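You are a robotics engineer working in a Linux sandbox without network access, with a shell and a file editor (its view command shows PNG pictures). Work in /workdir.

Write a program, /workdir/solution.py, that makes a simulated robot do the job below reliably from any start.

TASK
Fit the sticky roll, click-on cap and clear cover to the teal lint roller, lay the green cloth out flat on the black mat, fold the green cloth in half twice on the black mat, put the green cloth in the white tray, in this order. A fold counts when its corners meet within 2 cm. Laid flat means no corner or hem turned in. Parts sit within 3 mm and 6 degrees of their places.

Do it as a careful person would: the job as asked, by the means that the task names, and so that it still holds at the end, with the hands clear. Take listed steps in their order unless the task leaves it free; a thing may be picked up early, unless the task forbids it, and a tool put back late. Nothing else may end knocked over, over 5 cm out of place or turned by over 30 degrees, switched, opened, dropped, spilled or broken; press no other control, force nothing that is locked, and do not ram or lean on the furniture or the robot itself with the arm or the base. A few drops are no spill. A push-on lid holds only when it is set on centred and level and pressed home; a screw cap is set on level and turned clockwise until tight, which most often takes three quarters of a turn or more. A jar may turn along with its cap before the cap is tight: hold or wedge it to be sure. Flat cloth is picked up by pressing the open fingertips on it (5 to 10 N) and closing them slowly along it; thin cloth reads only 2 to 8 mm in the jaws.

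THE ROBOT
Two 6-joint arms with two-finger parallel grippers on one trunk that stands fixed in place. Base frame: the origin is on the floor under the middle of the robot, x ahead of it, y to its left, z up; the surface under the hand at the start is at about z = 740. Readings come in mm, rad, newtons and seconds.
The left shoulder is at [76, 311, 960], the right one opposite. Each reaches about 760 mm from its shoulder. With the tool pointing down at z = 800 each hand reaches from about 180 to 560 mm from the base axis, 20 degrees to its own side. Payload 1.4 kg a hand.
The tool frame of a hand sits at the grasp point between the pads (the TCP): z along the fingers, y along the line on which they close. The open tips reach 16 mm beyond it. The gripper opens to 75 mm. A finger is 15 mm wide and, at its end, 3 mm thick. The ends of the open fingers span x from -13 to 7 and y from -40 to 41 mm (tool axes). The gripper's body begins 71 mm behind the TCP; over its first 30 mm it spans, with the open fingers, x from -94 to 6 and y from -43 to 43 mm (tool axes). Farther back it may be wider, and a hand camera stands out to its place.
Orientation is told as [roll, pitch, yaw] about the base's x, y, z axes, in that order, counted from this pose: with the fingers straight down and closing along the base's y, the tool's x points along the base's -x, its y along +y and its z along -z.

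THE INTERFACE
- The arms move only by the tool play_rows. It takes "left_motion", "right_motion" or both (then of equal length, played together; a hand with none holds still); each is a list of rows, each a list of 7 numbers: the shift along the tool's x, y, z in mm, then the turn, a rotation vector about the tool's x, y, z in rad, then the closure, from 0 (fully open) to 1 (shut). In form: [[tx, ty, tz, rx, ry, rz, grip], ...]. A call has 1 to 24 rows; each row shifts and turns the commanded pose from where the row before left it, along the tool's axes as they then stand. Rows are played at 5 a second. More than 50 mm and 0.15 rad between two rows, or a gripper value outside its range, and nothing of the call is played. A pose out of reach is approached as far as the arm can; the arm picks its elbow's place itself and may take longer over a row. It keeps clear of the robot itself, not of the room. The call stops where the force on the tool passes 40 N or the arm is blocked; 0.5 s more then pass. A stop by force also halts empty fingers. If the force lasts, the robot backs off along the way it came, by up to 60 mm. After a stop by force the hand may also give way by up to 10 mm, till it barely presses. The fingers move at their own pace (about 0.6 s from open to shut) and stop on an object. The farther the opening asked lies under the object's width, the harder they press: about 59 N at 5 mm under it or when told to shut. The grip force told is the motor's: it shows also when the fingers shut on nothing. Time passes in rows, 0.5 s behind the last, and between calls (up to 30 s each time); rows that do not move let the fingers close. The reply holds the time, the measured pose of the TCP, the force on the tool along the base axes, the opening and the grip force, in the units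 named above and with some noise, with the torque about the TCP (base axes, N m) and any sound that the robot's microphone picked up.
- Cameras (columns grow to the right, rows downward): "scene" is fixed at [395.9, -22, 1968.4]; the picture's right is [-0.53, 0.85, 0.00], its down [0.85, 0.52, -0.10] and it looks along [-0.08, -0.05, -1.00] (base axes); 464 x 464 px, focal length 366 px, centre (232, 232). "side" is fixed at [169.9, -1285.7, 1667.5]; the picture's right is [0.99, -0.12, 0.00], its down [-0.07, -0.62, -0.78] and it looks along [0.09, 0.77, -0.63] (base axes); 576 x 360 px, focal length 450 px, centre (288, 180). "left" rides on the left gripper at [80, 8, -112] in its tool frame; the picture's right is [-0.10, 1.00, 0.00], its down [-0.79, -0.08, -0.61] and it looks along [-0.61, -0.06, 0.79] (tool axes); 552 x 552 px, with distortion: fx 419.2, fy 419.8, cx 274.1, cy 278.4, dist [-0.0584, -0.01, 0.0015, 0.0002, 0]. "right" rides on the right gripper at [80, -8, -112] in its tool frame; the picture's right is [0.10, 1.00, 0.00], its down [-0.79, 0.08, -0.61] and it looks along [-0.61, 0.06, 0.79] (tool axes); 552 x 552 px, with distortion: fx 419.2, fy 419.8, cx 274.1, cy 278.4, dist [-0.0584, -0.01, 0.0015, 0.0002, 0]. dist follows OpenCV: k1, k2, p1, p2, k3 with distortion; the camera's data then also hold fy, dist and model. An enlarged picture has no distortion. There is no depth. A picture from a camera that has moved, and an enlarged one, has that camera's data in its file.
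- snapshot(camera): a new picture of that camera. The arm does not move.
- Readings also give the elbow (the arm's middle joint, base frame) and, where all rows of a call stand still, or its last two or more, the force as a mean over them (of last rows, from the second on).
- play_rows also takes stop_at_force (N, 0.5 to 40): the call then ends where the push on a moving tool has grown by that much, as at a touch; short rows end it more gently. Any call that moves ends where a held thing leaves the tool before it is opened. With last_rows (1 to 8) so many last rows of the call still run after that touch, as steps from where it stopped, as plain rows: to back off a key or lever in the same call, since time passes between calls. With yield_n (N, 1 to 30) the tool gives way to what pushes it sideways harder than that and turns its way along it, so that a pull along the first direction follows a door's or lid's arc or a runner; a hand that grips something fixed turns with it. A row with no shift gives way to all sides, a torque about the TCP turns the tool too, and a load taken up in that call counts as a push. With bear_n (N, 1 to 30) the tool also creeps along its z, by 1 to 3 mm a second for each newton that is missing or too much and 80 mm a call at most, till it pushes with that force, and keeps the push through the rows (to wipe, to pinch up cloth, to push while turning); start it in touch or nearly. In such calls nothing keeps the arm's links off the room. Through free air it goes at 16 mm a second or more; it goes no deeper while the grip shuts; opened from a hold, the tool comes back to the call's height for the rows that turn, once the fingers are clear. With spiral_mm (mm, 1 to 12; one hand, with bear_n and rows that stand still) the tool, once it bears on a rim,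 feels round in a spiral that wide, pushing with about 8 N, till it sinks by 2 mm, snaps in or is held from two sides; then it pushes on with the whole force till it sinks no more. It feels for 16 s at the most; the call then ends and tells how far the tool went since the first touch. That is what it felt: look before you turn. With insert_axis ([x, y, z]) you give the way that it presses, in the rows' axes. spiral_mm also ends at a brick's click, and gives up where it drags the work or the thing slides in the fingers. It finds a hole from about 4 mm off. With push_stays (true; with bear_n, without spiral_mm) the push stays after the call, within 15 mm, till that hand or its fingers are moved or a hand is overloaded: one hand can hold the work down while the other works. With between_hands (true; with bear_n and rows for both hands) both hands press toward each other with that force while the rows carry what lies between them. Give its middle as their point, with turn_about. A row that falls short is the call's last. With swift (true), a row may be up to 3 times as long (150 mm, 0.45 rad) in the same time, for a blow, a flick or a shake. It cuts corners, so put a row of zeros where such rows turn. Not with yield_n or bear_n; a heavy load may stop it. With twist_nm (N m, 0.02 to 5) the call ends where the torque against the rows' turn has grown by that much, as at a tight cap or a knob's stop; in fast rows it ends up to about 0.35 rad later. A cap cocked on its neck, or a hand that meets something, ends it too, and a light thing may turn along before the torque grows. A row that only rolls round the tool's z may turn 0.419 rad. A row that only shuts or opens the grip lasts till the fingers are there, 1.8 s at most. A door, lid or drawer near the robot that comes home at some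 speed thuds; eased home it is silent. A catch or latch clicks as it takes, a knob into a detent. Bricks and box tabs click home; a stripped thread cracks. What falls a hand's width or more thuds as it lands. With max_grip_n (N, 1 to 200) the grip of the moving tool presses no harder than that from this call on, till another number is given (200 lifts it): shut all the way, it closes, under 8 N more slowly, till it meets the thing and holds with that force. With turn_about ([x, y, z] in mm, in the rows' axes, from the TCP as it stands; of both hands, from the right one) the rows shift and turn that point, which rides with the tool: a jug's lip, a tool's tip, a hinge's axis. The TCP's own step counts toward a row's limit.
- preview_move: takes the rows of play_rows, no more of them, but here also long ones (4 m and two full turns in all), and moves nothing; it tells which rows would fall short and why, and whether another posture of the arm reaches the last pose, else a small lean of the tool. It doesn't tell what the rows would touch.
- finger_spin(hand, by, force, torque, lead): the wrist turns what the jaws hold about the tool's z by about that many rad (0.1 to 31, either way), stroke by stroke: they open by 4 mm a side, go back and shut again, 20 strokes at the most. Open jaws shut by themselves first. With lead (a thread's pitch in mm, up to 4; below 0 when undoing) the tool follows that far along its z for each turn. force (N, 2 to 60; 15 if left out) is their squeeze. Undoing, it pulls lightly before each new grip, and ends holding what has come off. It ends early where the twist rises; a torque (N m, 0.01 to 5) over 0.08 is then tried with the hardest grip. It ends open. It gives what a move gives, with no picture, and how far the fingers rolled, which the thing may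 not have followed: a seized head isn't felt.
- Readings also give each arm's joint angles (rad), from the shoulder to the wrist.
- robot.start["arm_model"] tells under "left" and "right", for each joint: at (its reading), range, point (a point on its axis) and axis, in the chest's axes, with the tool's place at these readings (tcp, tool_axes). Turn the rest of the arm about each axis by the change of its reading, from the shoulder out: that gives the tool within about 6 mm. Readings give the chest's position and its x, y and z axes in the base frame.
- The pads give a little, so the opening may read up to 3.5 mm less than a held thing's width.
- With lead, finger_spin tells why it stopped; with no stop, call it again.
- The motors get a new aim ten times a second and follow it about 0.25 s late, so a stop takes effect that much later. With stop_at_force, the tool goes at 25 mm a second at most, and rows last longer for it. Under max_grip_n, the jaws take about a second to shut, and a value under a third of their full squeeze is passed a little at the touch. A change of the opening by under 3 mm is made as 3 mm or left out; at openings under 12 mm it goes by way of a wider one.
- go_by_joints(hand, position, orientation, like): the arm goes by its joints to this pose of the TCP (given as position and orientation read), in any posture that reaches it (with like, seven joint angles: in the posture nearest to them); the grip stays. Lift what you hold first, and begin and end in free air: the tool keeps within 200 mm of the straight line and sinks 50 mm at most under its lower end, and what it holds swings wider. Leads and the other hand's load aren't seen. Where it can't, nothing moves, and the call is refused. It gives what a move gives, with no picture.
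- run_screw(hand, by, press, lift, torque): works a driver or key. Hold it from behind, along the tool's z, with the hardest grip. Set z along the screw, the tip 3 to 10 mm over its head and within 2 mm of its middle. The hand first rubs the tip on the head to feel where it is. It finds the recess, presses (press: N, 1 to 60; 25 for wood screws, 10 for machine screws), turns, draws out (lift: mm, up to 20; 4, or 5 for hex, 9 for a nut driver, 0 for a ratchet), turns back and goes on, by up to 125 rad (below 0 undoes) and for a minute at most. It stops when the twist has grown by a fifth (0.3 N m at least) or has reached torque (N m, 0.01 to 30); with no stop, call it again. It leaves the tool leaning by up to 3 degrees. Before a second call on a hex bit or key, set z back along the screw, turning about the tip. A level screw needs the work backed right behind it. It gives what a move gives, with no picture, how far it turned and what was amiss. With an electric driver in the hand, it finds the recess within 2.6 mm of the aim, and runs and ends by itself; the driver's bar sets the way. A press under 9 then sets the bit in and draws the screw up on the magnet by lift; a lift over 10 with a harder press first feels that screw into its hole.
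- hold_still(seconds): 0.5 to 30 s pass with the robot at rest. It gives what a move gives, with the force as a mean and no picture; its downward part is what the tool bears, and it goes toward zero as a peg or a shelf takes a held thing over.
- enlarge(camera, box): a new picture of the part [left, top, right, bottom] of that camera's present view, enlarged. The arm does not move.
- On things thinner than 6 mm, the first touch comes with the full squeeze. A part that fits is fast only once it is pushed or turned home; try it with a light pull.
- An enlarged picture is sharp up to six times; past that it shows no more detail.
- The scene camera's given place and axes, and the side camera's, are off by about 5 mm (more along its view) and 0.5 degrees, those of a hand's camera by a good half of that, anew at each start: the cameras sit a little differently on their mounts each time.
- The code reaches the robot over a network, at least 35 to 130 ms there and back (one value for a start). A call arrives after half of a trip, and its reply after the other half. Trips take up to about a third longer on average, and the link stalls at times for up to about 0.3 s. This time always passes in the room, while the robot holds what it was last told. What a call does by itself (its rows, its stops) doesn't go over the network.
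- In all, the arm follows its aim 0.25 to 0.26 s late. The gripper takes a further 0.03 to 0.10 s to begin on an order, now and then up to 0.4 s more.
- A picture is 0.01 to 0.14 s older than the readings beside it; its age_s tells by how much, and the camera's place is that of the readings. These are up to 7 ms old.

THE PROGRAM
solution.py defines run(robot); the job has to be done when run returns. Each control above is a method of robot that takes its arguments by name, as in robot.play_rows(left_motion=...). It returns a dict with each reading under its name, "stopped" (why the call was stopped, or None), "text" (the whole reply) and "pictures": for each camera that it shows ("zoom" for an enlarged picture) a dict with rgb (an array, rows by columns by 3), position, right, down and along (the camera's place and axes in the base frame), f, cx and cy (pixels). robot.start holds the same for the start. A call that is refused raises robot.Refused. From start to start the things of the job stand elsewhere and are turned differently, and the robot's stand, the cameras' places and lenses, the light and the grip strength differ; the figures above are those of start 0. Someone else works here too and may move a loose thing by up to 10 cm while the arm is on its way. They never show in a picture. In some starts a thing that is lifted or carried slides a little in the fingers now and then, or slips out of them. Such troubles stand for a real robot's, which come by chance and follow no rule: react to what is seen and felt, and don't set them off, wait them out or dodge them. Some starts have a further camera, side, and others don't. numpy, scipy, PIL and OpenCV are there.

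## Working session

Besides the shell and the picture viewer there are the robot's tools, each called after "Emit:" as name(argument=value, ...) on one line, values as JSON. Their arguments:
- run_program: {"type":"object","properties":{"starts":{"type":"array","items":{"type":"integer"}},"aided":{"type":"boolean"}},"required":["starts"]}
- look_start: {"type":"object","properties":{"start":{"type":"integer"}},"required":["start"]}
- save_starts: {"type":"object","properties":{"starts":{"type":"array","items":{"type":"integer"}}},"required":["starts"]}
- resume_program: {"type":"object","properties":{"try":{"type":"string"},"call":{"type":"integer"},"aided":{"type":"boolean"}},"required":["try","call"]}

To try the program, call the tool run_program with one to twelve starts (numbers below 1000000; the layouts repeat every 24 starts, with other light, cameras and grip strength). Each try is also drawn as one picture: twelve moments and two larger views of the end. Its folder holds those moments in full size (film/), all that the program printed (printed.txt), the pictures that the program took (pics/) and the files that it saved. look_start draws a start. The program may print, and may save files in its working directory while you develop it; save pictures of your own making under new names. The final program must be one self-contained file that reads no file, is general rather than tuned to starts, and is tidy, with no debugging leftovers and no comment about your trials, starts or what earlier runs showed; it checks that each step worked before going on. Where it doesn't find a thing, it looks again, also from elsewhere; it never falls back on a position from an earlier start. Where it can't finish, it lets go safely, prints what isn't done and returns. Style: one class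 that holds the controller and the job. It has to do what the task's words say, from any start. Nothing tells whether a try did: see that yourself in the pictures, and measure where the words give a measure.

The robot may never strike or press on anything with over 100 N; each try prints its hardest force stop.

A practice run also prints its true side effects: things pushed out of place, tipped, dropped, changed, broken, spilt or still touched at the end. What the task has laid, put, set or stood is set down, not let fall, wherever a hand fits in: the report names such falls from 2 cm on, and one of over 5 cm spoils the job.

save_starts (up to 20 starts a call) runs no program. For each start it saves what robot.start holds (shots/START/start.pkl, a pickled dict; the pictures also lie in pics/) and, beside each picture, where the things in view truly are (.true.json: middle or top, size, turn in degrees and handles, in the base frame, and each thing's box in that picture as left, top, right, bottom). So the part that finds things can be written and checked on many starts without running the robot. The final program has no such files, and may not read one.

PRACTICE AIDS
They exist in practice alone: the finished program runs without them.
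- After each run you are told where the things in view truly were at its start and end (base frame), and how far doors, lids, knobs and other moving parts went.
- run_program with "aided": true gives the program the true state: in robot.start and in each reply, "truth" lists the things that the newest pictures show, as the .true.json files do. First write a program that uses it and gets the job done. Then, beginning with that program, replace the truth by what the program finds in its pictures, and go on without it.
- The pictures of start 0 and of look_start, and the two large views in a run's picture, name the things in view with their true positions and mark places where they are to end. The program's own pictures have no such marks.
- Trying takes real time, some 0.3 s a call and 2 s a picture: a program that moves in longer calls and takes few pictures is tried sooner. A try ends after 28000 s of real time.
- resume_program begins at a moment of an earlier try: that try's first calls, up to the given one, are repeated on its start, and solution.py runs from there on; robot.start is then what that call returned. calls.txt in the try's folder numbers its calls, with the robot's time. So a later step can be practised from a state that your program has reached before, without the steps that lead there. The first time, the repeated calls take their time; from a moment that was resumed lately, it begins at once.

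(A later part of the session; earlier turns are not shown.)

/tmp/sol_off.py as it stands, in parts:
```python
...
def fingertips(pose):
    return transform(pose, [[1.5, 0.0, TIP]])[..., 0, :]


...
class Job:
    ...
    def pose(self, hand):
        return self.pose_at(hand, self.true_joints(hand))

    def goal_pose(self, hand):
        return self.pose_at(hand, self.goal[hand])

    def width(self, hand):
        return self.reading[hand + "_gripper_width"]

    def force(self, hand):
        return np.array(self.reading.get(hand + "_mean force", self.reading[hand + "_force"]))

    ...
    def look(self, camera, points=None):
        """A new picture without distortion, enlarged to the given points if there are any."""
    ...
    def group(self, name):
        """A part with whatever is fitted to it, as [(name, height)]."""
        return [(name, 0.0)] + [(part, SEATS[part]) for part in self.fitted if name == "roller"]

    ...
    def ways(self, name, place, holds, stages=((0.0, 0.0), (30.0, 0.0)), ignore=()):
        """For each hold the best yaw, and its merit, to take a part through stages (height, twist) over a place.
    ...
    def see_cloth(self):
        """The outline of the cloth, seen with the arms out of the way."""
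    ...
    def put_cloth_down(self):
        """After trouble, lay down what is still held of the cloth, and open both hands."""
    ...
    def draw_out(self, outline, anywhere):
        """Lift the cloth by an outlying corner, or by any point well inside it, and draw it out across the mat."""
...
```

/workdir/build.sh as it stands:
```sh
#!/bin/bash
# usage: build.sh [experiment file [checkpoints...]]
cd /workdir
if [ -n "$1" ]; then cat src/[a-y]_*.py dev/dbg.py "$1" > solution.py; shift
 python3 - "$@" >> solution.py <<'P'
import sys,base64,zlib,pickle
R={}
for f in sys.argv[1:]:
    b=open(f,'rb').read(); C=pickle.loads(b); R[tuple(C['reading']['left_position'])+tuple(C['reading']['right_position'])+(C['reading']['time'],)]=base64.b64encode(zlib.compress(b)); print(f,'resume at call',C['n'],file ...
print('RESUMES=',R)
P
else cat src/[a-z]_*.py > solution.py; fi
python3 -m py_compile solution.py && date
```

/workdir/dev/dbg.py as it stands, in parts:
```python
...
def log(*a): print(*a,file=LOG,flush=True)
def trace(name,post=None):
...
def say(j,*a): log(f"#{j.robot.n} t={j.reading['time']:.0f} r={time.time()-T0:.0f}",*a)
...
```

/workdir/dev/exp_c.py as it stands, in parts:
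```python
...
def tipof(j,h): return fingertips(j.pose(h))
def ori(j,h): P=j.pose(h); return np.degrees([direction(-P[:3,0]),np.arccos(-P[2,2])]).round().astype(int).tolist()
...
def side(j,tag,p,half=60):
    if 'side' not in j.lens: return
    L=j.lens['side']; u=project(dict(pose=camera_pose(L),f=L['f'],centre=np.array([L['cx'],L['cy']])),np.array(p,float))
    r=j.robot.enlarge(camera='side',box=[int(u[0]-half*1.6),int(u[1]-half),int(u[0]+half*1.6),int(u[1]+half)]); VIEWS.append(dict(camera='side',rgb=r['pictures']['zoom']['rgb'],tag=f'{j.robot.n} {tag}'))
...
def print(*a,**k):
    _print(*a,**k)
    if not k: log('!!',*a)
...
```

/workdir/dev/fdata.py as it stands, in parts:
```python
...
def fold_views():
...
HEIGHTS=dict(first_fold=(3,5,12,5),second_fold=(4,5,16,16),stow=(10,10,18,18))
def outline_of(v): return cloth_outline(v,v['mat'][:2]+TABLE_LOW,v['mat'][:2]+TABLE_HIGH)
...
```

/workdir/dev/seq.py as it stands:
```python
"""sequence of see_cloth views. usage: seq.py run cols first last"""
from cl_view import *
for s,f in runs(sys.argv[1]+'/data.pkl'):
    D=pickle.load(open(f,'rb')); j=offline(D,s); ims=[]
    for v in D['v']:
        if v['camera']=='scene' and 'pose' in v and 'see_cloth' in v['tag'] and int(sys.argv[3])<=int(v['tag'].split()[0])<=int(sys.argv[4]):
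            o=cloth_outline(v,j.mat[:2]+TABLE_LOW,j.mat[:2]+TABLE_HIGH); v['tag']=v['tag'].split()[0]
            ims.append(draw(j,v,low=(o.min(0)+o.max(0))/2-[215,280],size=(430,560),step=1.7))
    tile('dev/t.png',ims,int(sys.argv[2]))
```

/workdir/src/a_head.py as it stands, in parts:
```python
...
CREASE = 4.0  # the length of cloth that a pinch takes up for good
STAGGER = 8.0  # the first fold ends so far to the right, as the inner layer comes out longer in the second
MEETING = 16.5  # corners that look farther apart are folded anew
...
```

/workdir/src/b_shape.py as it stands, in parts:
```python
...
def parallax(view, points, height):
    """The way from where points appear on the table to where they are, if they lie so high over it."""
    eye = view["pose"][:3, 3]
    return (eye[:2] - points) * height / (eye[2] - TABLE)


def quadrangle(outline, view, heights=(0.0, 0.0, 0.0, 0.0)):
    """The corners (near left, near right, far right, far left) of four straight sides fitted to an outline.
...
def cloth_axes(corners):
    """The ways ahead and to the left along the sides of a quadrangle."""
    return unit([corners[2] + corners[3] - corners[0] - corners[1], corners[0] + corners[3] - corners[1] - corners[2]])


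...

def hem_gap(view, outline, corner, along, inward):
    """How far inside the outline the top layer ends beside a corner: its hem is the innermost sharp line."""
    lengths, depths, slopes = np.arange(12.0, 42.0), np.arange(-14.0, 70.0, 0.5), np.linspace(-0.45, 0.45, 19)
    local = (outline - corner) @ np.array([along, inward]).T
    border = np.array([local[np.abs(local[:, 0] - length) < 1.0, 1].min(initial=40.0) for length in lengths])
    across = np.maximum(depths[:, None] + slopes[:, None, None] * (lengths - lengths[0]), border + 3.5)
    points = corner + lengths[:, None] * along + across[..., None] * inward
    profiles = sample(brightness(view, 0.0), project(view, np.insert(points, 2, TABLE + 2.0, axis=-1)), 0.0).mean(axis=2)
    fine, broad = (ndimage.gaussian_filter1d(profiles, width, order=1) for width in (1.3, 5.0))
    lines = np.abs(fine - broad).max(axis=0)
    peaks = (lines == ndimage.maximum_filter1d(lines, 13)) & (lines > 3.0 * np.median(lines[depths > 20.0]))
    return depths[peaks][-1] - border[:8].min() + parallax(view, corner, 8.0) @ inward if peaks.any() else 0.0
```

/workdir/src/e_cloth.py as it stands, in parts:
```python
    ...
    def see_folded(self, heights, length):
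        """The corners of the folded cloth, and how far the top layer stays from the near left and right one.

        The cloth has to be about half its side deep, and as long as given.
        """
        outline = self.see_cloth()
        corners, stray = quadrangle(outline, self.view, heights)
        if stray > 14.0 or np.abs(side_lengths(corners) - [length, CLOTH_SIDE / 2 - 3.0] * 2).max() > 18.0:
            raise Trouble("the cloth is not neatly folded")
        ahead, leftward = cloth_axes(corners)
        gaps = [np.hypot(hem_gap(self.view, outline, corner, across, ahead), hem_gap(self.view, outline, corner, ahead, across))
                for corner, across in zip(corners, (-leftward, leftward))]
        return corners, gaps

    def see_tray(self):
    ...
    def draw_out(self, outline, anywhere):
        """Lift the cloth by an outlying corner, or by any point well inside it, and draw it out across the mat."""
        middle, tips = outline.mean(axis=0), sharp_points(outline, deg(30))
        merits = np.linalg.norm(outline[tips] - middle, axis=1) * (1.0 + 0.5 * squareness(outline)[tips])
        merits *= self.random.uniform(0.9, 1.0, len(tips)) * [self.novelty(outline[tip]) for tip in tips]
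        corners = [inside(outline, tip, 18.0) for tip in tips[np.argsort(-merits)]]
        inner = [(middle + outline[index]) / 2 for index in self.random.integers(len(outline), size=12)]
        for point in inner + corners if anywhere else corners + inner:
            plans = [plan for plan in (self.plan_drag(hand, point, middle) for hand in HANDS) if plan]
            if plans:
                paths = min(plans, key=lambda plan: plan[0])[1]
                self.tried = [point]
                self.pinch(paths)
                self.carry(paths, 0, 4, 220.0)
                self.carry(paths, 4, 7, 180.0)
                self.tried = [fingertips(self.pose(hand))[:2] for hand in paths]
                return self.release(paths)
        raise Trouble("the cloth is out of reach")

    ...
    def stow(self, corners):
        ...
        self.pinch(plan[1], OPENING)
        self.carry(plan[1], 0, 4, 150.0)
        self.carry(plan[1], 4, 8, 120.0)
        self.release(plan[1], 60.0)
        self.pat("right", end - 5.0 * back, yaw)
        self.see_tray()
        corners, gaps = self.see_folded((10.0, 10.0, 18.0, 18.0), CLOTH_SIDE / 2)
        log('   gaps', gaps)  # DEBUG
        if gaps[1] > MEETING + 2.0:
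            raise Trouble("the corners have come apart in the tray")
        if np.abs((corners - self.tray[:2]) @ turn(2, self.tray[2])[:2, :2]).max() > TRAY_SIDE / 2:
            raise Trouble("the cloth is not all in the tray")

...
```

View /workdir/dev/t.png

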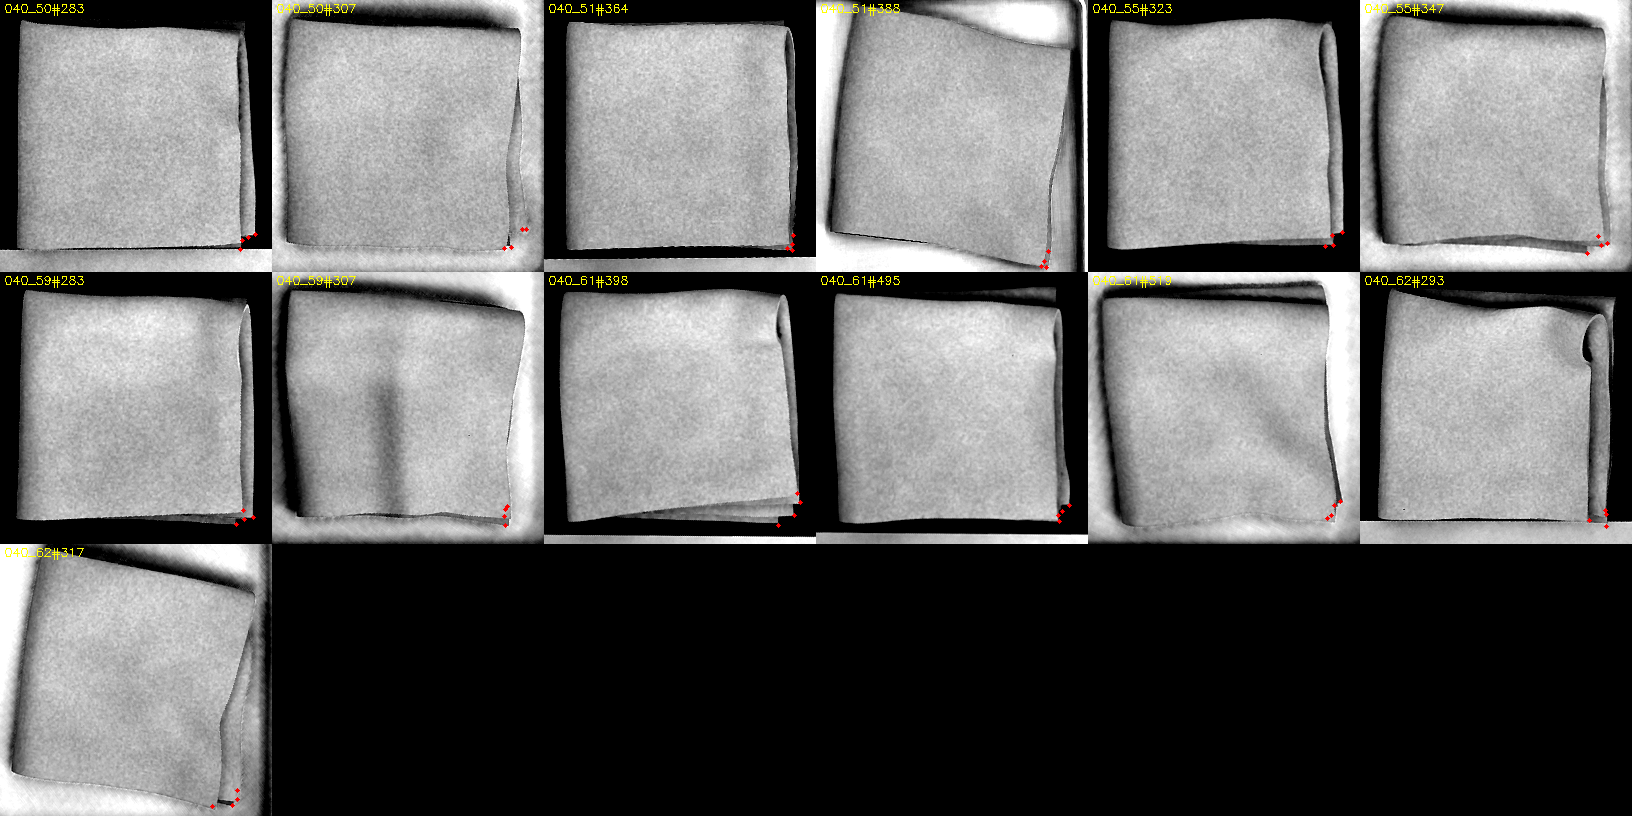

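```bash
cd /workdir; python3 - <<'E'
p='/workdir/src/b_shape.py'; s=open(p).read()
def rep(a,b):
    global s
    assert s.count(a)==1,(s.count(a),a); s=s.replace(a,b)
rep('''def hem_gap(view, outline, corner, along, inward):
    """How far inside the outline the top layer ends beside a corner: its hem is the innermost sharp line."""''','''def hem_depth(view, outline, corner, along, inward):
    """How far inward of a corner the top layer ends: its hem is the innermost sharp line, or else the outline."""''')
rep('''    return depths[peaks][-1] - border[:8].min() + parallax(view, corner, 8.0) @ inward if peaks.any() else 0.0
''','''    return (depths[peaks][-1] if peaks.any() else border[0]) + parallax(view, corner, 5.0) @ inward


def corner_spread(view, outline, corner, ways):
    """How far apart the layers' corners lie at a corner of the folded cloth, whose sides run these two ways."""
    near = outline[np.argsort(np.linalg.norm(outline - corner, axis=1))[:90]]
    steps = near[np.argmin(near @ (ways + 0.45 * ways[::-1]).T, axis=0)]
    top = corner + sum(hem_depth(view, outline, corner, along, inward) * inward for along, inward in (ways, ways[::-1]))
    return max(np.linalg.norm(a - b) for a, b in itertools.combinations([*steps, top], 2))
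''')
open(p,'w').write(s)
E
cat > dev/hem2.py <<'E'
from fdata import *
res={}
for v in fold_views():
    if len(sys.argv)>1 and not re.match(sys.argv[1],v['name']): continue
    o=outline_of(v); k=v['kind']
    if np.ptp(o,axis=0).max()>(345 if k=='first_fold' else 200): continue
    c,stray=quadrangle(o,v,HEIGHTS[k]); ah,le=cloth_axes(c); T=v['true']
    for i,sg in ((0,-1),(1,1)) if k=='first_fold' else ((1,1),):
        near=T[np.argsort(T[:,1]*sg)[:2]] if k=='first_fold' else T; d=near[:,None]-near
        res.setdefault(k,[]).append((round(np.linalg.norm(d[...,:2],axis=2).max()),round(corner_spread(v,o,c[i],np.array([ah,sg*le]))),v['name']))
for k,r in res.items():
    print(k,' '.join(f'{a}:{b}'+(f'({n})' if abs(a-b)>6 and min(a,b)<25 else '') for a,b,n in sorted(r)))
E
python3 dev/hem2.py
```

```text
first_fold 0:3 0:5 4:2 4:2 4:2 4:4 4:5 4:7 5:2 5:3 5:8 6:4 6:10 7:4 7:7 8:5 8:8 9:2(039_1#275) 9:3 9:4 9:9 9:10 9:11 10:7 10:10 10:10 10:11 10:12 11:9 12:7 12:33(034_23#244) 13:6(034_9#360) 13:13 13:14 13:14 13:14 14:14 14:15 15:13 15:15 16:16 16:17 16:18 17:8(028_1#864) 17:17 19:11(035_23#249) 20:18 22:24 23:3(034_9#360) 27:29 63:61 70:69 90:39 90:41 91:43 93:48
second_fold 9:6 10:5 11:14 13:7 13:13 13:17 14:15 16:14 16:14 16:15 22:18 23:22 26:24 27:11(028_1#881) 29:27 38:23(028_1#554) 92:3(037_1#302) 96:35 107:55
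stow 11:3(040_51#388) 13:2(040_59#307) 13:14 14:7(033_1#302) 15:6(040_61#519) 15:14 16:3(040_55#347) 20:16 21:22 22:6(034_6#404) 23:20 25:7(028_1#897) 27:22 89:15(037_1#327) 136:19(036_23#303)
```

```bash
cd /workdir; python3 - <<'E'
p='/workdir/src/e_cloth.py'; s=open(p).read()
def rep(a,b):
    global s
    assert s.count(a)==1,(s.count(a),a); s=s.replace(a,b)
rep('''and how far the top layer stays from the near left and right one.''','''and how far apart its layers end at the near left and right one.''')
rep('''        gaps = [np.hypot(hem_gap(self.view, outline, corner, across, ahead), hem_gap(self.view, outline, corner, ahead, across))
                for corner, across in zip(corners, (-leftward, leftward))]
        return corners, gaps
''','''        return corners, [corner_spread(self.view, outline, corner, np.array([ahead, across]))
                         for corner, across in zip(corners, (-leftward, leftward))]
''')
rep("gaps[1] > MEETING + 2.0","gaps[1] > MEETING + 3.0")
open(p,'w').write(s)
E
sed -i 's/^STAGGER = 8.0/STAGGER = 4.0/' src/a_head.py; grep -n "#18[0-9] \|#19[0-9] \|#2[0-3][0-9] " runs/040_start51/log.txt | cut -c1-220 | head -20; sed -n 180,192p runs/040_start51/calls.txt | cut -c1-200; python3 dev/seq.py 040_start51 5 170 320
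```

```text
90:#180 t=287 r=347 SEE A=23.0 sides [213, 156, 218, 73] stray 36.9 [[246, 391, 745], [331, 303, 742], [272, 290, 769], [424, 474, 744]] open 0.23 top 797
92:  #187 play_rows t=303.4: left hand out of reach, approached as far as the arm can: row 1 (row 1: the arm can't take that pose from this posture; short by 0.0 mm and 0.07 rad)
93:#189 t=306 r=372  released [[246, 394, 746], [331, 303, 742], [275, 290, 774], [420, 482, 744]] open 0.24 top 797
94:#189 t=306 r=372 PUT DOWN
95:#192 t=315 r=385 SEE A=23.1 sides [213, 142, 222, 80] stray 35.9 [[246, 394, 746], [331, 303, 742], [275, 290, 774], [420, 482, 744]] open 0.24 top 797
97:  #199 play_rows t=330.0: left hand out of reach, approached as far as the arm can: row 1 (row 1: the arm can't take that pose from this posture; short by 0.0 mm and 0.07 rad)
98:#201 t=332 r=407  released [[246, 393, 747], [331, 303, 742], [277, 291, 776], [422, 479, 744]] open 0.24 top 797
99:#201 t=332 r=407 PUT DOWN
100:#204 t=340 r=417 SEE A=23.1 sides [212, 143, 218, 82] stray 35.3 [[246, 393, 747], [331, 303, 742], [277, 291, 776], [422, 479, 744]] open 0.24 top 797
102:  #211 play_rows t=358.0: left hand out of reach, approached as far as the arm can: row 1 (row 1: the arm can't take that pose from this posture; short by 0.0 mm and 0.07 rad)
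103:#213 t=360 r=442  released [[246, 394, 747], [331, 303, 742], [277, 291, 777], [419, 485, 744]] open 0.24 top 797
104:#213 t=360 r=442 PUT DOWN
105:#216 t=368 r=452 SEE A=23.2 sides [211, 144, 226, 79] stray 35.7 [[246, 394, 747], [331, 303, 742], [277, 291, 777], [419, 485, 744]] open 0.24 top 797
107:  #223 play_rows t=382.8: left hand out of reach, approached as far as the arm can: row 1 (row 1: the arm can't take that pose from this posture; short by 0.0 mm and 0.07 rad)
108:#225 t=385 r=472  released [[246, 394, 747], [331, 303, 742], [278, 292, 778], [417, 488, 744]] open 0.24 top 798
109:#225 t=385 r=472 PUT DOWN
110:#228 t=392 r=481 SEE A=23.2 sides [211, 145, 228, 77] stray 36.2 [[246, 394, 747], [331, 303, 742], [278, 292, 778], [417, 488, 744]] open 0.24 top 798
111:#234 t=402 r=497  pinch ['draw_out'] [('l', 5.0, [372, 294, 740], [-3, 4])] [[248, 390, 748], [331, 303, 742], [294, 282, 785], [418, 485, 744]] open 0.21 top 802
112:#237 t=414 r=524   carry 7 [(4.7, [407, 191, 749])] [[325, -28, 742], [442, 115, 774], [316, 193, 755], [482, -54, 742]] open 0.36 top 802
113:#239 t=418 r=531  released [[325, -28, 742], [442, 114, 773], [313, 193, 742], [482, -54, 742]] open 0.4 top 791
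180 287.2 s enlarge
181 288.5 s play_rows
182 295.7 s play_rows
183 297.1 s play_rows
184 298.6 s play_rows
185 299.6 s play_rows
186 301.6 s play_rows
187 303.4 s play_rows
188 304.2 s go_by_joints
189 305.9 s play_rows
190 314.7 s play_rows
191 314.8 s enlarge
192 315.1 s enlarge
```

View /workdir/dev/t.png

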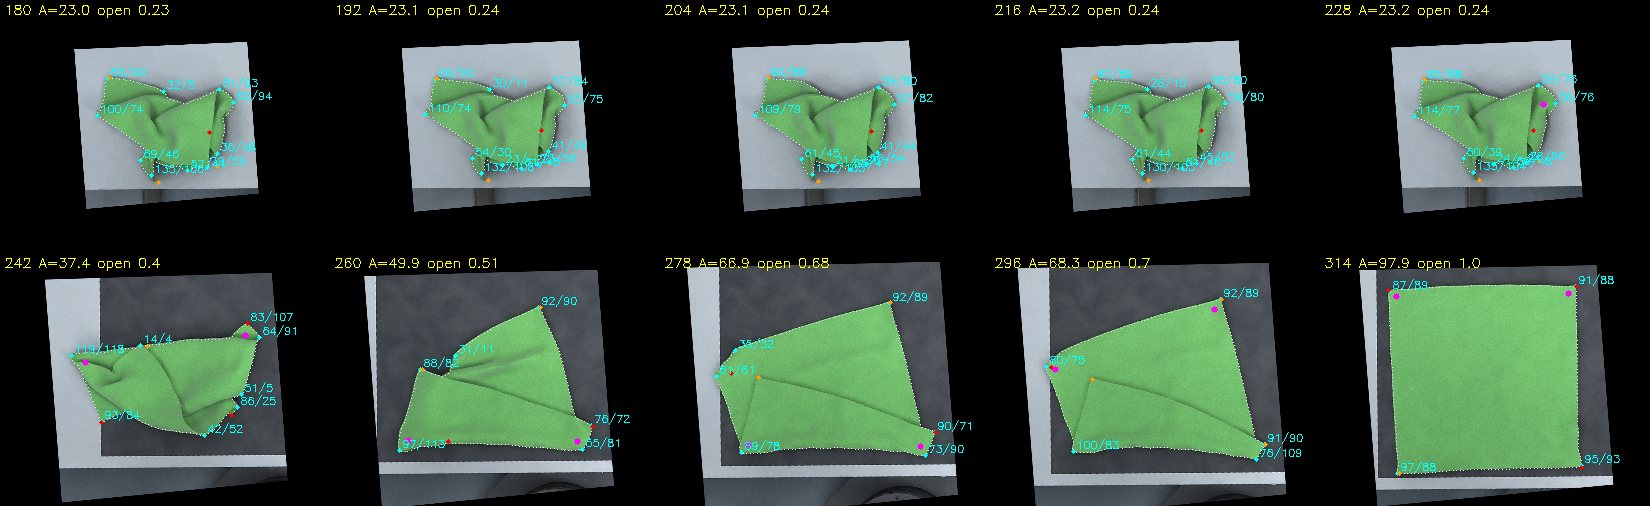

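```bash
cd /workdir; cat > dev/e5.py <<'E'
def rd(j,r,*a,**k):
    h='left'; say(j,'   play',r,'tip',tipof(j,h),'goal',fingertips(j.goal_pose(h)),ori(j,h),'roll %.1f'%np.degrees(j.pose(h)[2,1]),'w',j.width(h),'F',j.force(h),'aim',np.round(j.aim[h],2).tolist())
    if j.stack[-1:]==['press'] or j.stack[-2:]==['pinch','set_grips']: j.look(h); side(j,'p',tipof(j,h),25)
trace('press'); trace('play',rd)
@guarded
def run(j):
    try: j.draw_out(j.see_cloth(),False)
    except Trouble as t: log(t); j.put_cloth_down()
E
cat dev/tr_asm.py dev/tr_cl.py dev/e5.py > dev/exp_c.py; ./build.sh dev/exp_c.py runs/040_start51/ck_see180.pkl
```

```text
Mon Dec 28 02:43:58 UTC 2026runs/040_start51/ck_see180.pkl resume at call 180
```

Emit:
resume_program(try="040_start51", call=180, aided=true)

```text
start 51: the program ran to its end; ended at 289 s after 5 calls; force stops 0; side effects: none; picture: runs/041_start51/film.png
truly, at the start (base frame, mm): teal lint roller middle [495.0, 329.0, 832.0], turned -89.0 degrees; sticky roll middle [578.0, 298.0, 790.0], turned -163.0 degrees; clear cover middle [637.0, 213.0, 800.0], turned -152.0 degrees; click-on cap middle [460.0, 213.0, 746.0], turned 173.0 degrees; green cloth middle [336.0, 345.0, 762.0], its own corners [[248.0, 387.0, 745.0], [332.0, 299.0, 742.0], [273.0, 286.0, 769.0], [427.0, 469.0, 744.0]], 23% lying open; black mat top [475.0, -55.0, 740.0], turned -90.0 degrees; cloth tray top [385.0, -435.0, 744.0], turned -90.0 degrees
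truly, at the end (base frame, mm): teal lint roller middle [323.0, 646.0, 832.0], turned -40.0 degrees; sticky roll middle [323.0, 646.0, 864.0], turned -94.0 degrees; clear cover middle [323.0, 647.0, 874.0], turned -74.0 degrees; click-on cap middle [323.0, 646.0, 921.0], turned -119.0 degrees; green cloth middle [336.0, 345.0, 762.0], its own corners [[248.0, 387.0, 745.0], [332.0, 299.0, 742.0], [273.0, 286.0, 769.0], [427.0, 469.0, 744.0]], 23% lying open; black mat top [475.0, -55.0, 740.0], turned -90.0 degrees; cloth tray top [385.0, -435.0, 744.0], turned -90.0 degrees; white tray middle [385.0, -435.0, 752.0], turned -90.0 degrees
Traceback (most recent call last):
  File "solution.py", line 1968, in call
    try: r=getattr(s.r,name)(**k)
           ~~~~~~~~~~~~~~~~~^^^^^
Refused: -21 is not a number from 0 to 360
```

```bash
cd /workdir; cut -c1-230 runs/041*/log.txt; python3 dev/cl_view.py '041*' 4
```

```text
#182 t=287 r=221 SEE A=23.0 sides [213, 156, 218, 73] stray 36.6 [[246, 391, 745], [331, 303, 742], [272, 290, 769], [424, 474, 744]] open 0.23 top 797
#183 t=289 r=222    play None tip [ 109.8  572.5 1022. ] goal [ 107.8  571.2 1019.9] [80, 25] roll 0.1 w 40.0 F [0.8 1.2 0.6] aim [1.44, -0.22, 0.23, 1.08, -0.05, 0.03]
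  #185 enlarge REFUSED -21 is not a number from 0 to 360
Traceback (most recent call last):
  File "solution.py", line 2015, in run
    try: j=begin(robot); f(j)
                         ~^^^
  File "solution.py", line 2075, in run
    try: j.draw_out(j.see_cloth(),False)
         ~~~~~~~~~~^^^^^^^^^^^^^^^^^^^^^
  File "solution.py", line 2002, in g
    try: r=f(self,*a,**k)
           ~^^^^^^^^^^^^^
  File "solution.py", line 1774, in draw_out
    self.pinch(paths)
    ~~~~~~~~~~^^^^^^^
  File "solution.py", line 2002, in g
    try: r=f(self,*a,**k)
           ~^^^^^^^^^^^^^
  File "solution.py", line 1695, in pinch
    self.set_grips(paths, [opening], max_grip_n=200)
    ~~~~~~~~~~~~~~^^^^^^^^^^^^^^^^^^^^^^^^^^^^^^^^^^
  File "solution.py", line 2002, in g
    try: r=f(self,*a,**k)
           ~^^^^^^^^^^^^^
  File "solution.py", line 1672, in set_grips
    self.play({hand: [self.aim[hand]] * len(widths) for hand in hands},
    ~~~~~~~~~^^^^^^^^^^^^^^^^^^^^^^^^^^^^^^^^^^^^^^^^^^^^^^^^^^^^^^^^^^
  File "solution.py", line 2004, in g
    if post: post(self,r,*a,**k)
             ~~~~^^^^^^^^^^^^^^^
  File "solution.py", line 2071, in rd
    if j.stack[-1:]==['press'] or j.stack[-2:]==['pinch','set_grips']: j.look(h); side(j,'p',tipof(j,h),25)
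                                                                                  ~~~~^^^^^^^^^^^^^^^^^^^^^
  File "solution.py", line 2041, in side
    r=j.robot.enlarge(camera='side',box=[int(u[0]-half*1.6),int(u[1]-half),int(u[0]+half*1.6),int(u[1]+half)]); VIEWS.append(dict(camera='side',rgb=r['pictures']['zoom']['rgb'],tag=f'{j.robot.n} {tag}'))
  File "solution.py", line 1968, in call
    try: r=getattr(s.r,name)(**k)
           ~~~~~~~~~~~~~~~~~^^^^^
Refused: -21 is not a number from 0 to 360
```

View /workdir/dev/t.png

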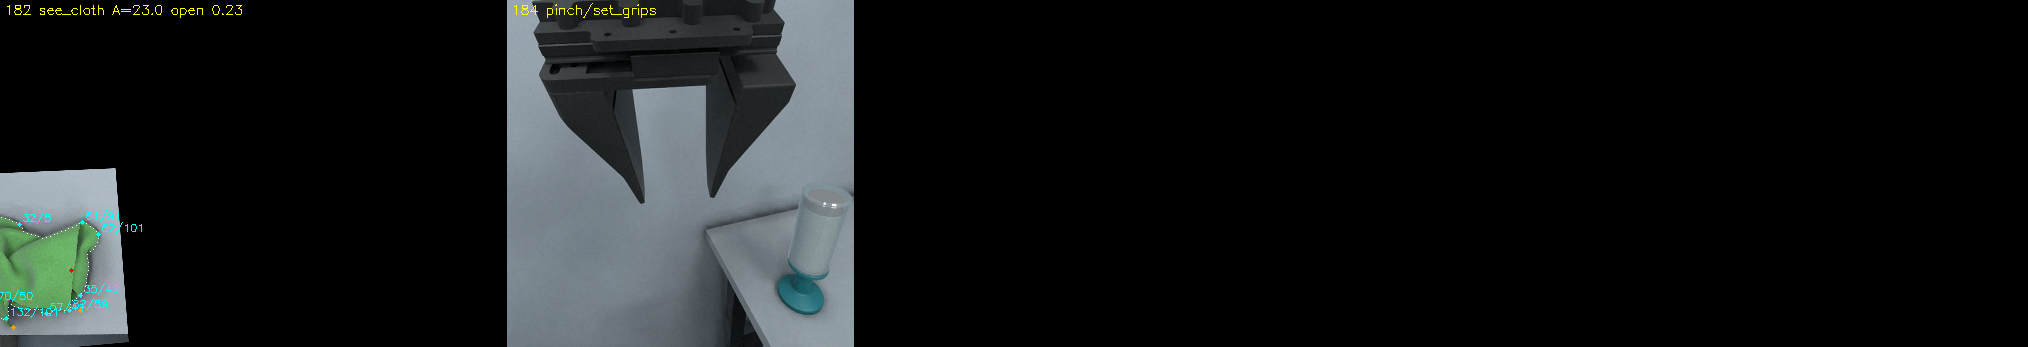

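```bash
cd /workdir; sed -i "s/    r=j.robot.enlarge(camera='side'/    u=np.clip(u,[half*1.6,half],[576-half*1.6,360-half]); r=j.robot.enlarge(camera='side'/" dev/tr_cl.py; cat dev/tr_asm.py dev/tr_cl.py dev/e5.py > dev/exp_c.py; ./build.sh dev/exp_c.py runs/040_start51/ck_see180.pkl
```

```text
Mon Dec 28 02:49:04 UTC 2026runs/040_start51/ck_see180.pkl resume at call 180
```

Emit:
resume_program(try="040_start51", call=180, aided=true)

```text
start 51: the program ran to its end; ended at 306 s after 17 calls; force stops 0; side effects: none; picture: runs/042_start51/film.png
truly, at the start (base frame, mm): teal lint roller middle [495.0, 329.0, 832.0], turned -89.0 degrees; sticky roll middle [578.0, 298.0, 790.0], turned -163.0 degrees; clear cover middle [637.0, 213.0, 800.0], turned -152.0 degrees; click-on cap middle [460.0, 213.0, 746.0], turned 173.0 degrees; green cloth middle [336.0, 345.0, 762.0], its own corners [[248.0, 387.0, 745.0], [332.0, 299.0, 742.0], [273.0, 286.0, 769.0], [427.0, 469.0, 744.0]], 23% lying open; black mat top [475.0, -55.0, 740.0], turned -90.0 degrees; cloth tray top [385.0, -435.0, 744.0], turned -90.0 degrees
truly, at the end (base frame, mm): teal lint roller middle [323.0, 646.0, 832.0], turned -40.0 degrees; clear cover middle [323.0, 647.0, 874.0], turned -74.0 degrees; green cloth middle [337.0, 348.0, 763.0], its own corners [[248.0, 389.0, 746.0], [332.0, 299.0, 742.0], [276.0, 286.0, 774.0], [423.0, 477.0, 744.0]], 24% lying open; black mat top [475.0, -55.0, 740.0], turned -90.0 degrees; cloth tray top [385.0, -435.0, 744.0], turned -90.0 degrees; white tray middle [385.0, -435.0, 752.0], turned -90.0 degrees
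```

```bash
cd /workdir; cut -c1-230 runs/042*/log.txt; python3 dev/cl_view.py '042*' 4
```

```text
#182 t=287 r=2 SEE A=23.0 sides [214, 156, 218, 73] stray 36.7 [[246, 391, 745], [331, 303, 742], [272, 290, 769], [424, 474, 744]] open 0.23 top 797
#183 t=289 r=2    play None tip [ 109.8  572.5 1022. ] goal [ 107.8  571.2 1019.9] [80, 25] roll 0.1 w 40.0 F [0.8 1.2 0.6] aim [1.44, -0.22, 0.23, 1.08, -0.05, 0.03]
#186 t=295 r=8    play None tip [403.1 462.1 787. ] goal [403.1 462.  787. ] [25, 4] roll -0.1 w 40.0 F [0.6 0.3 1.5] aim [0.45, 0.65, 0.12, 0.71, -0.03, 0.01]
#187 t=296 r=9    play None tip [402.7 461.4 754.5] goal [403.1 462.  754. ] [25, 4] roll 0.1 w 40.0 F [0.2 0.  0.5] aim [0.45, 0.72, 0.15, 0.59, -0.03, 0.01]
#188 t=298 r=11    play None tip [402.5 460.9 742.2] goal [403.2 462.3 742. ] [25, 4] roll 0.1 w 40.0 F [-0.2  0.4  1. ] aim [0.45, 0.75, 0.16, 0.56, -0.03, 0.01]
#189 t=299 r=13    play None tip [401.3 461.4 738.5] goal [403.2 462.3 742. ] [25, 3] roll 0.1 w 40.0 F [-2.1 -0.5 10.8] aim [0.45, 0.8, 0.19, 0.54, -0.03, 0.01]
#192 t=301 r=19    play None tip [401.8 459.3 738.8] goal [403.2 462.3 742. ] [25, 3] roll -0.1 w 0.0 F [ 0.6  0.1 13.5] aim [0.45, 0.8, 0.19, 0.54, -0.03, 0.01]
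the fingers missed the cloth
  #195 play_rows t=303.2: left hand out of reach, approached as far as the arm can: row 1 (row 1: the arm can't take that pose from this posture; short by 0.0 mm and 0.07 rad)
#196 t=304 r=27    play out of reach tip [402.3 459.7 741.5] goal [402.3 459.7 741.5] [25, 3] roll -0.2 w 14.9 F [-0.8 -0.3  1.8] aim [0.45, 0.74, 0.15, 0.57, -0.04, 0.01]
#197 t=306 r=29    play None tip [401.3 458.5 794.3] goal [402.3 459.7 796.5] [25, 3] roll -0.3 w 40.0 F [-0.2  1.1 -0.5] aim [0.45, 0.61, 0.08, 0.75, -0.04, 0.01]
#197 t=306 r=29  released [[246, 393, 746], [331, 303, 742], [275, 290, 774], [420, 482, 744]] open 0.24 top 797
#197 t=306 r=29 PUT DOWN
```

View /workdir/dev/t.png

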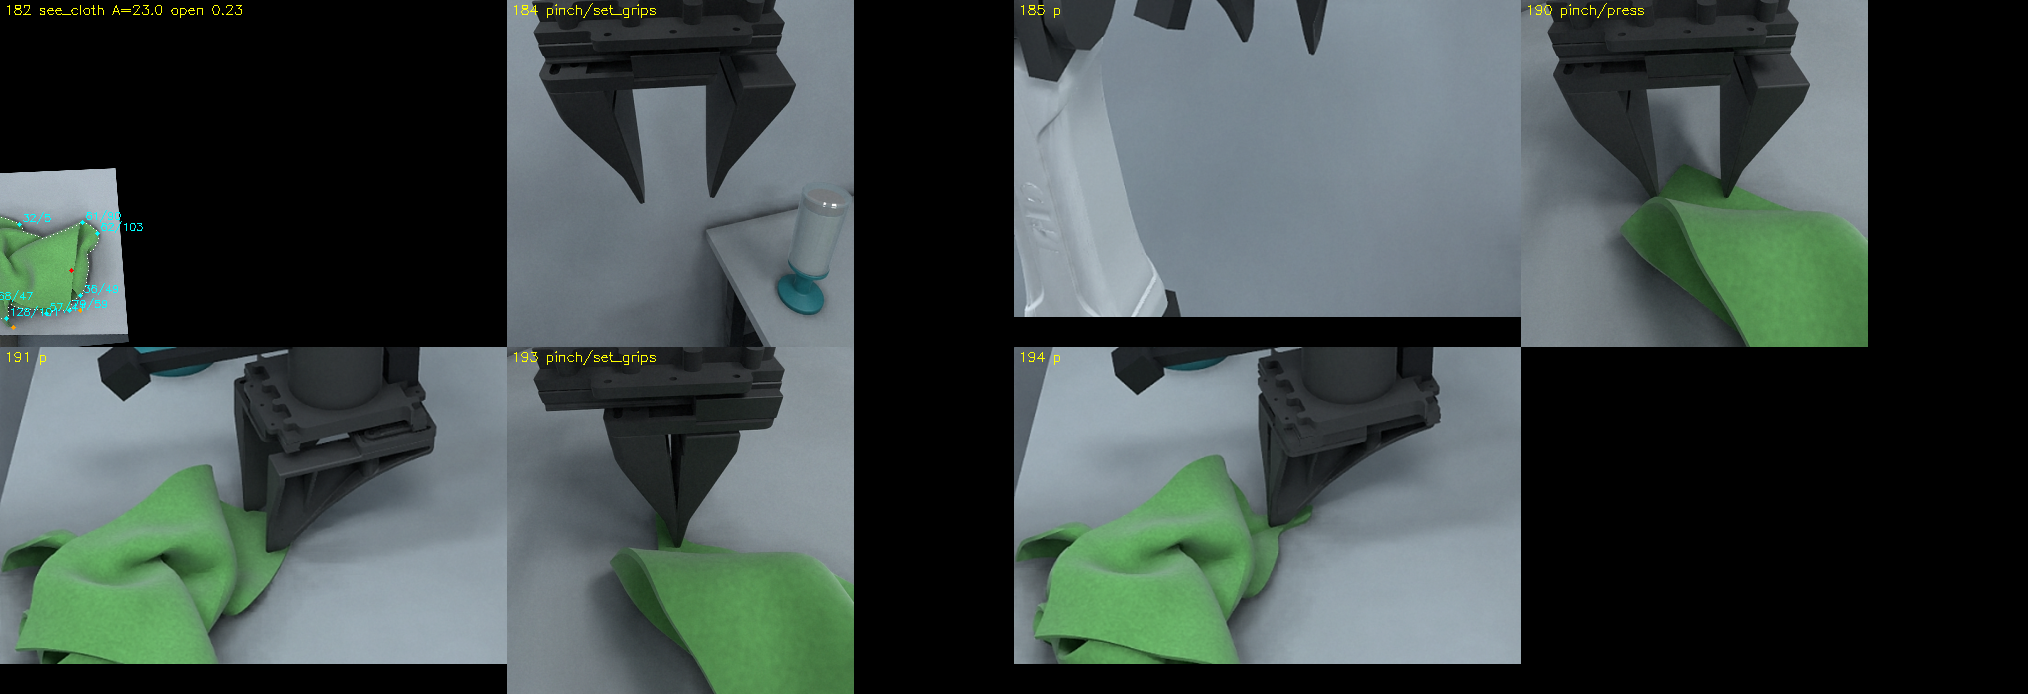

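```bash
cd /workdir; sed -i 's/inside(outline, tip, 18.0)/inside(outline, tip, 26.0)/' src/e_cloth.py; python3 - <<'E'
import glob,re,numpy as np
for f in sorted(glob.glob('/workdir/runs/*/log.txt')):
    out=[]; last=None
    for l in open(f):
        m=re.search(r'#(\d+) .*(took (\w+)|inspect).* hold u,y,v \[(.*?)\] tilt ([-\d.]+)',l)
        if m:
            h=np.array(m.group(4).split()+[m.group(5)],float)
            if m.group(3): name=m.group(3); out.append(name[:3])
            elif last is not None and np.abs(h-last).max()>3: out.append(f'(#{m.group(1)} {(h-last).round().astype(int).tolist()})')
            last=h
        if 'left the tool' in l or 'slipped' in l or 'thud' in l: out.append('<'+l.strip()[:110]+'>')
    if out: print(f[14:-8],' '.join(out))
E
grep -n -B6 -A6 "#6[89] " runs/019_start2/log.txt | cut -c1-260 | head -40
```

```text
018_start0 rol rol (#87 [-7, 0, 2, 6]) cap (#139 [0, 0, 0, 4]) cov
018_start1 rol rol cap cov (#154 [4, 0, 2, 0]) cov (#170 [-3, 0, 2, -2])
019_start10 rol rol cap (#141 [-2, 0, -2, 10]) cov
019_start2 rol <#68 play_rows t=144.8: heard: thud | stopped in row 15 (left hand): the held thing left the tool; the commande>
019_start4 rol rol cap cov
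019_start5 rol rol cap cov
019_start7 rol (#70 [-2, 0, -1, 4]) rol cap cov
019_start8 rol cap cov (#135 [-11, 0, 12, 6])
020_start0 <#221 play_rows t=338.8: stopped in row 10 (left hand): the held thing left the tool; the commanded pose is now> <#237 play_rows t=384.5: stopped in row 10 (left hand): the held thing left the tool; the commanded pose is now>
028_start1 rol rol cap cov cov
028_start5 rol rol cap cov
029_start1 <#456 play_rows t=723.5: stopped in row 3 (right hand): the held thing left the tool; the commanded pose is now>
031_start1 <#372 play_rows t=630.4: stopped in row 4 (right hand): the held thing left the tool; the commanded pose is now>
032_start1 <#362 play_rows t=627.6: stopped in row 6 (right hand): the held thing left the tool; the commanded pose is now>
034_start12 rol rol cap cov
034_start23 rol rol cap (#121 [0, 0, 6, 1]) cov cov
034_start6 rol rol cap cov <#219 play_rows t=344.0: stopped in row 7 (left hand): the held thing left the tool; the commanded pose is now > <!! Trouble: the cloth could not be carried: stopped in row 7 (left hand): the held thing left the tool; the co>
034_start9 rol rol cap (#140 [0, 0, -1, 4]) cov <!! Trouble: the cloth could not be carried: it slipped out of the fingers>
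040_start50 rol rol cap cov
040_start51 rol rol cap cov
040_start55 rol rol cap (#124 [1, 0, 4, 0]) cov (#184 [1, 0, 5, 0])
040_start59 rol rol cap cov
040_start61 rol (#68 [-4, 0, 0, 11]) rol cap cov
040_start62 rol rol cap cov
1-#6 t=10 survey missing [] {'roller': array([478., 193., 740.]), 'roll': array([585., 215., 740.]), 'cap': array([673., 169., 740.]), 'cover': array([506., 303., 740.])}
2-checkpoint cal at call 59
3-#60 t=113 survey missing [] {'roller': array([491., 199., 740.]), 'roll': array([599., 221., 740.]), 'cap': array([687., 176., 740.]), 'cover': array([520., 309., 740.])}
4-#63 t=127 measure left roller [490.8 199.1 739.7] 0.84 [-1.7  0.1]
5-#67 t=135 took roller 33.5 hold u,y,v [ -3.6   0.  146. ] tilt 24.9 roll 0.0
6:  #68 play_rows t=144.8: heard: thud | stopped in row 15 (left hand): the held thing left the tool; the commanded pose is now the measured one
7:#69 t=146 withdraw
8-#71 t=148 measure scene cover [519.8 309.2 740. ] 0.56 [-0.3 -0.6]
9-#72 t=148 survey missing [] {'roll': array([599., 221., 740.]), 'cap': array([687., 176., 740.]), 'cover': array([520., 310., 740.])}
10-#74 t=153 withdraw
11-#76 t=156 measure scene roller [604.5 608.7 740. ] 0.32 [44.  49.1]
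12-#77 t=156 measure scene roller [605.2 608.3 740. ] 0.23 [44.7 48.8]
13-#77 t=156 measure scene roller [495.9 514.9 740. ] 0.23 [-64.7 -44.6]
```

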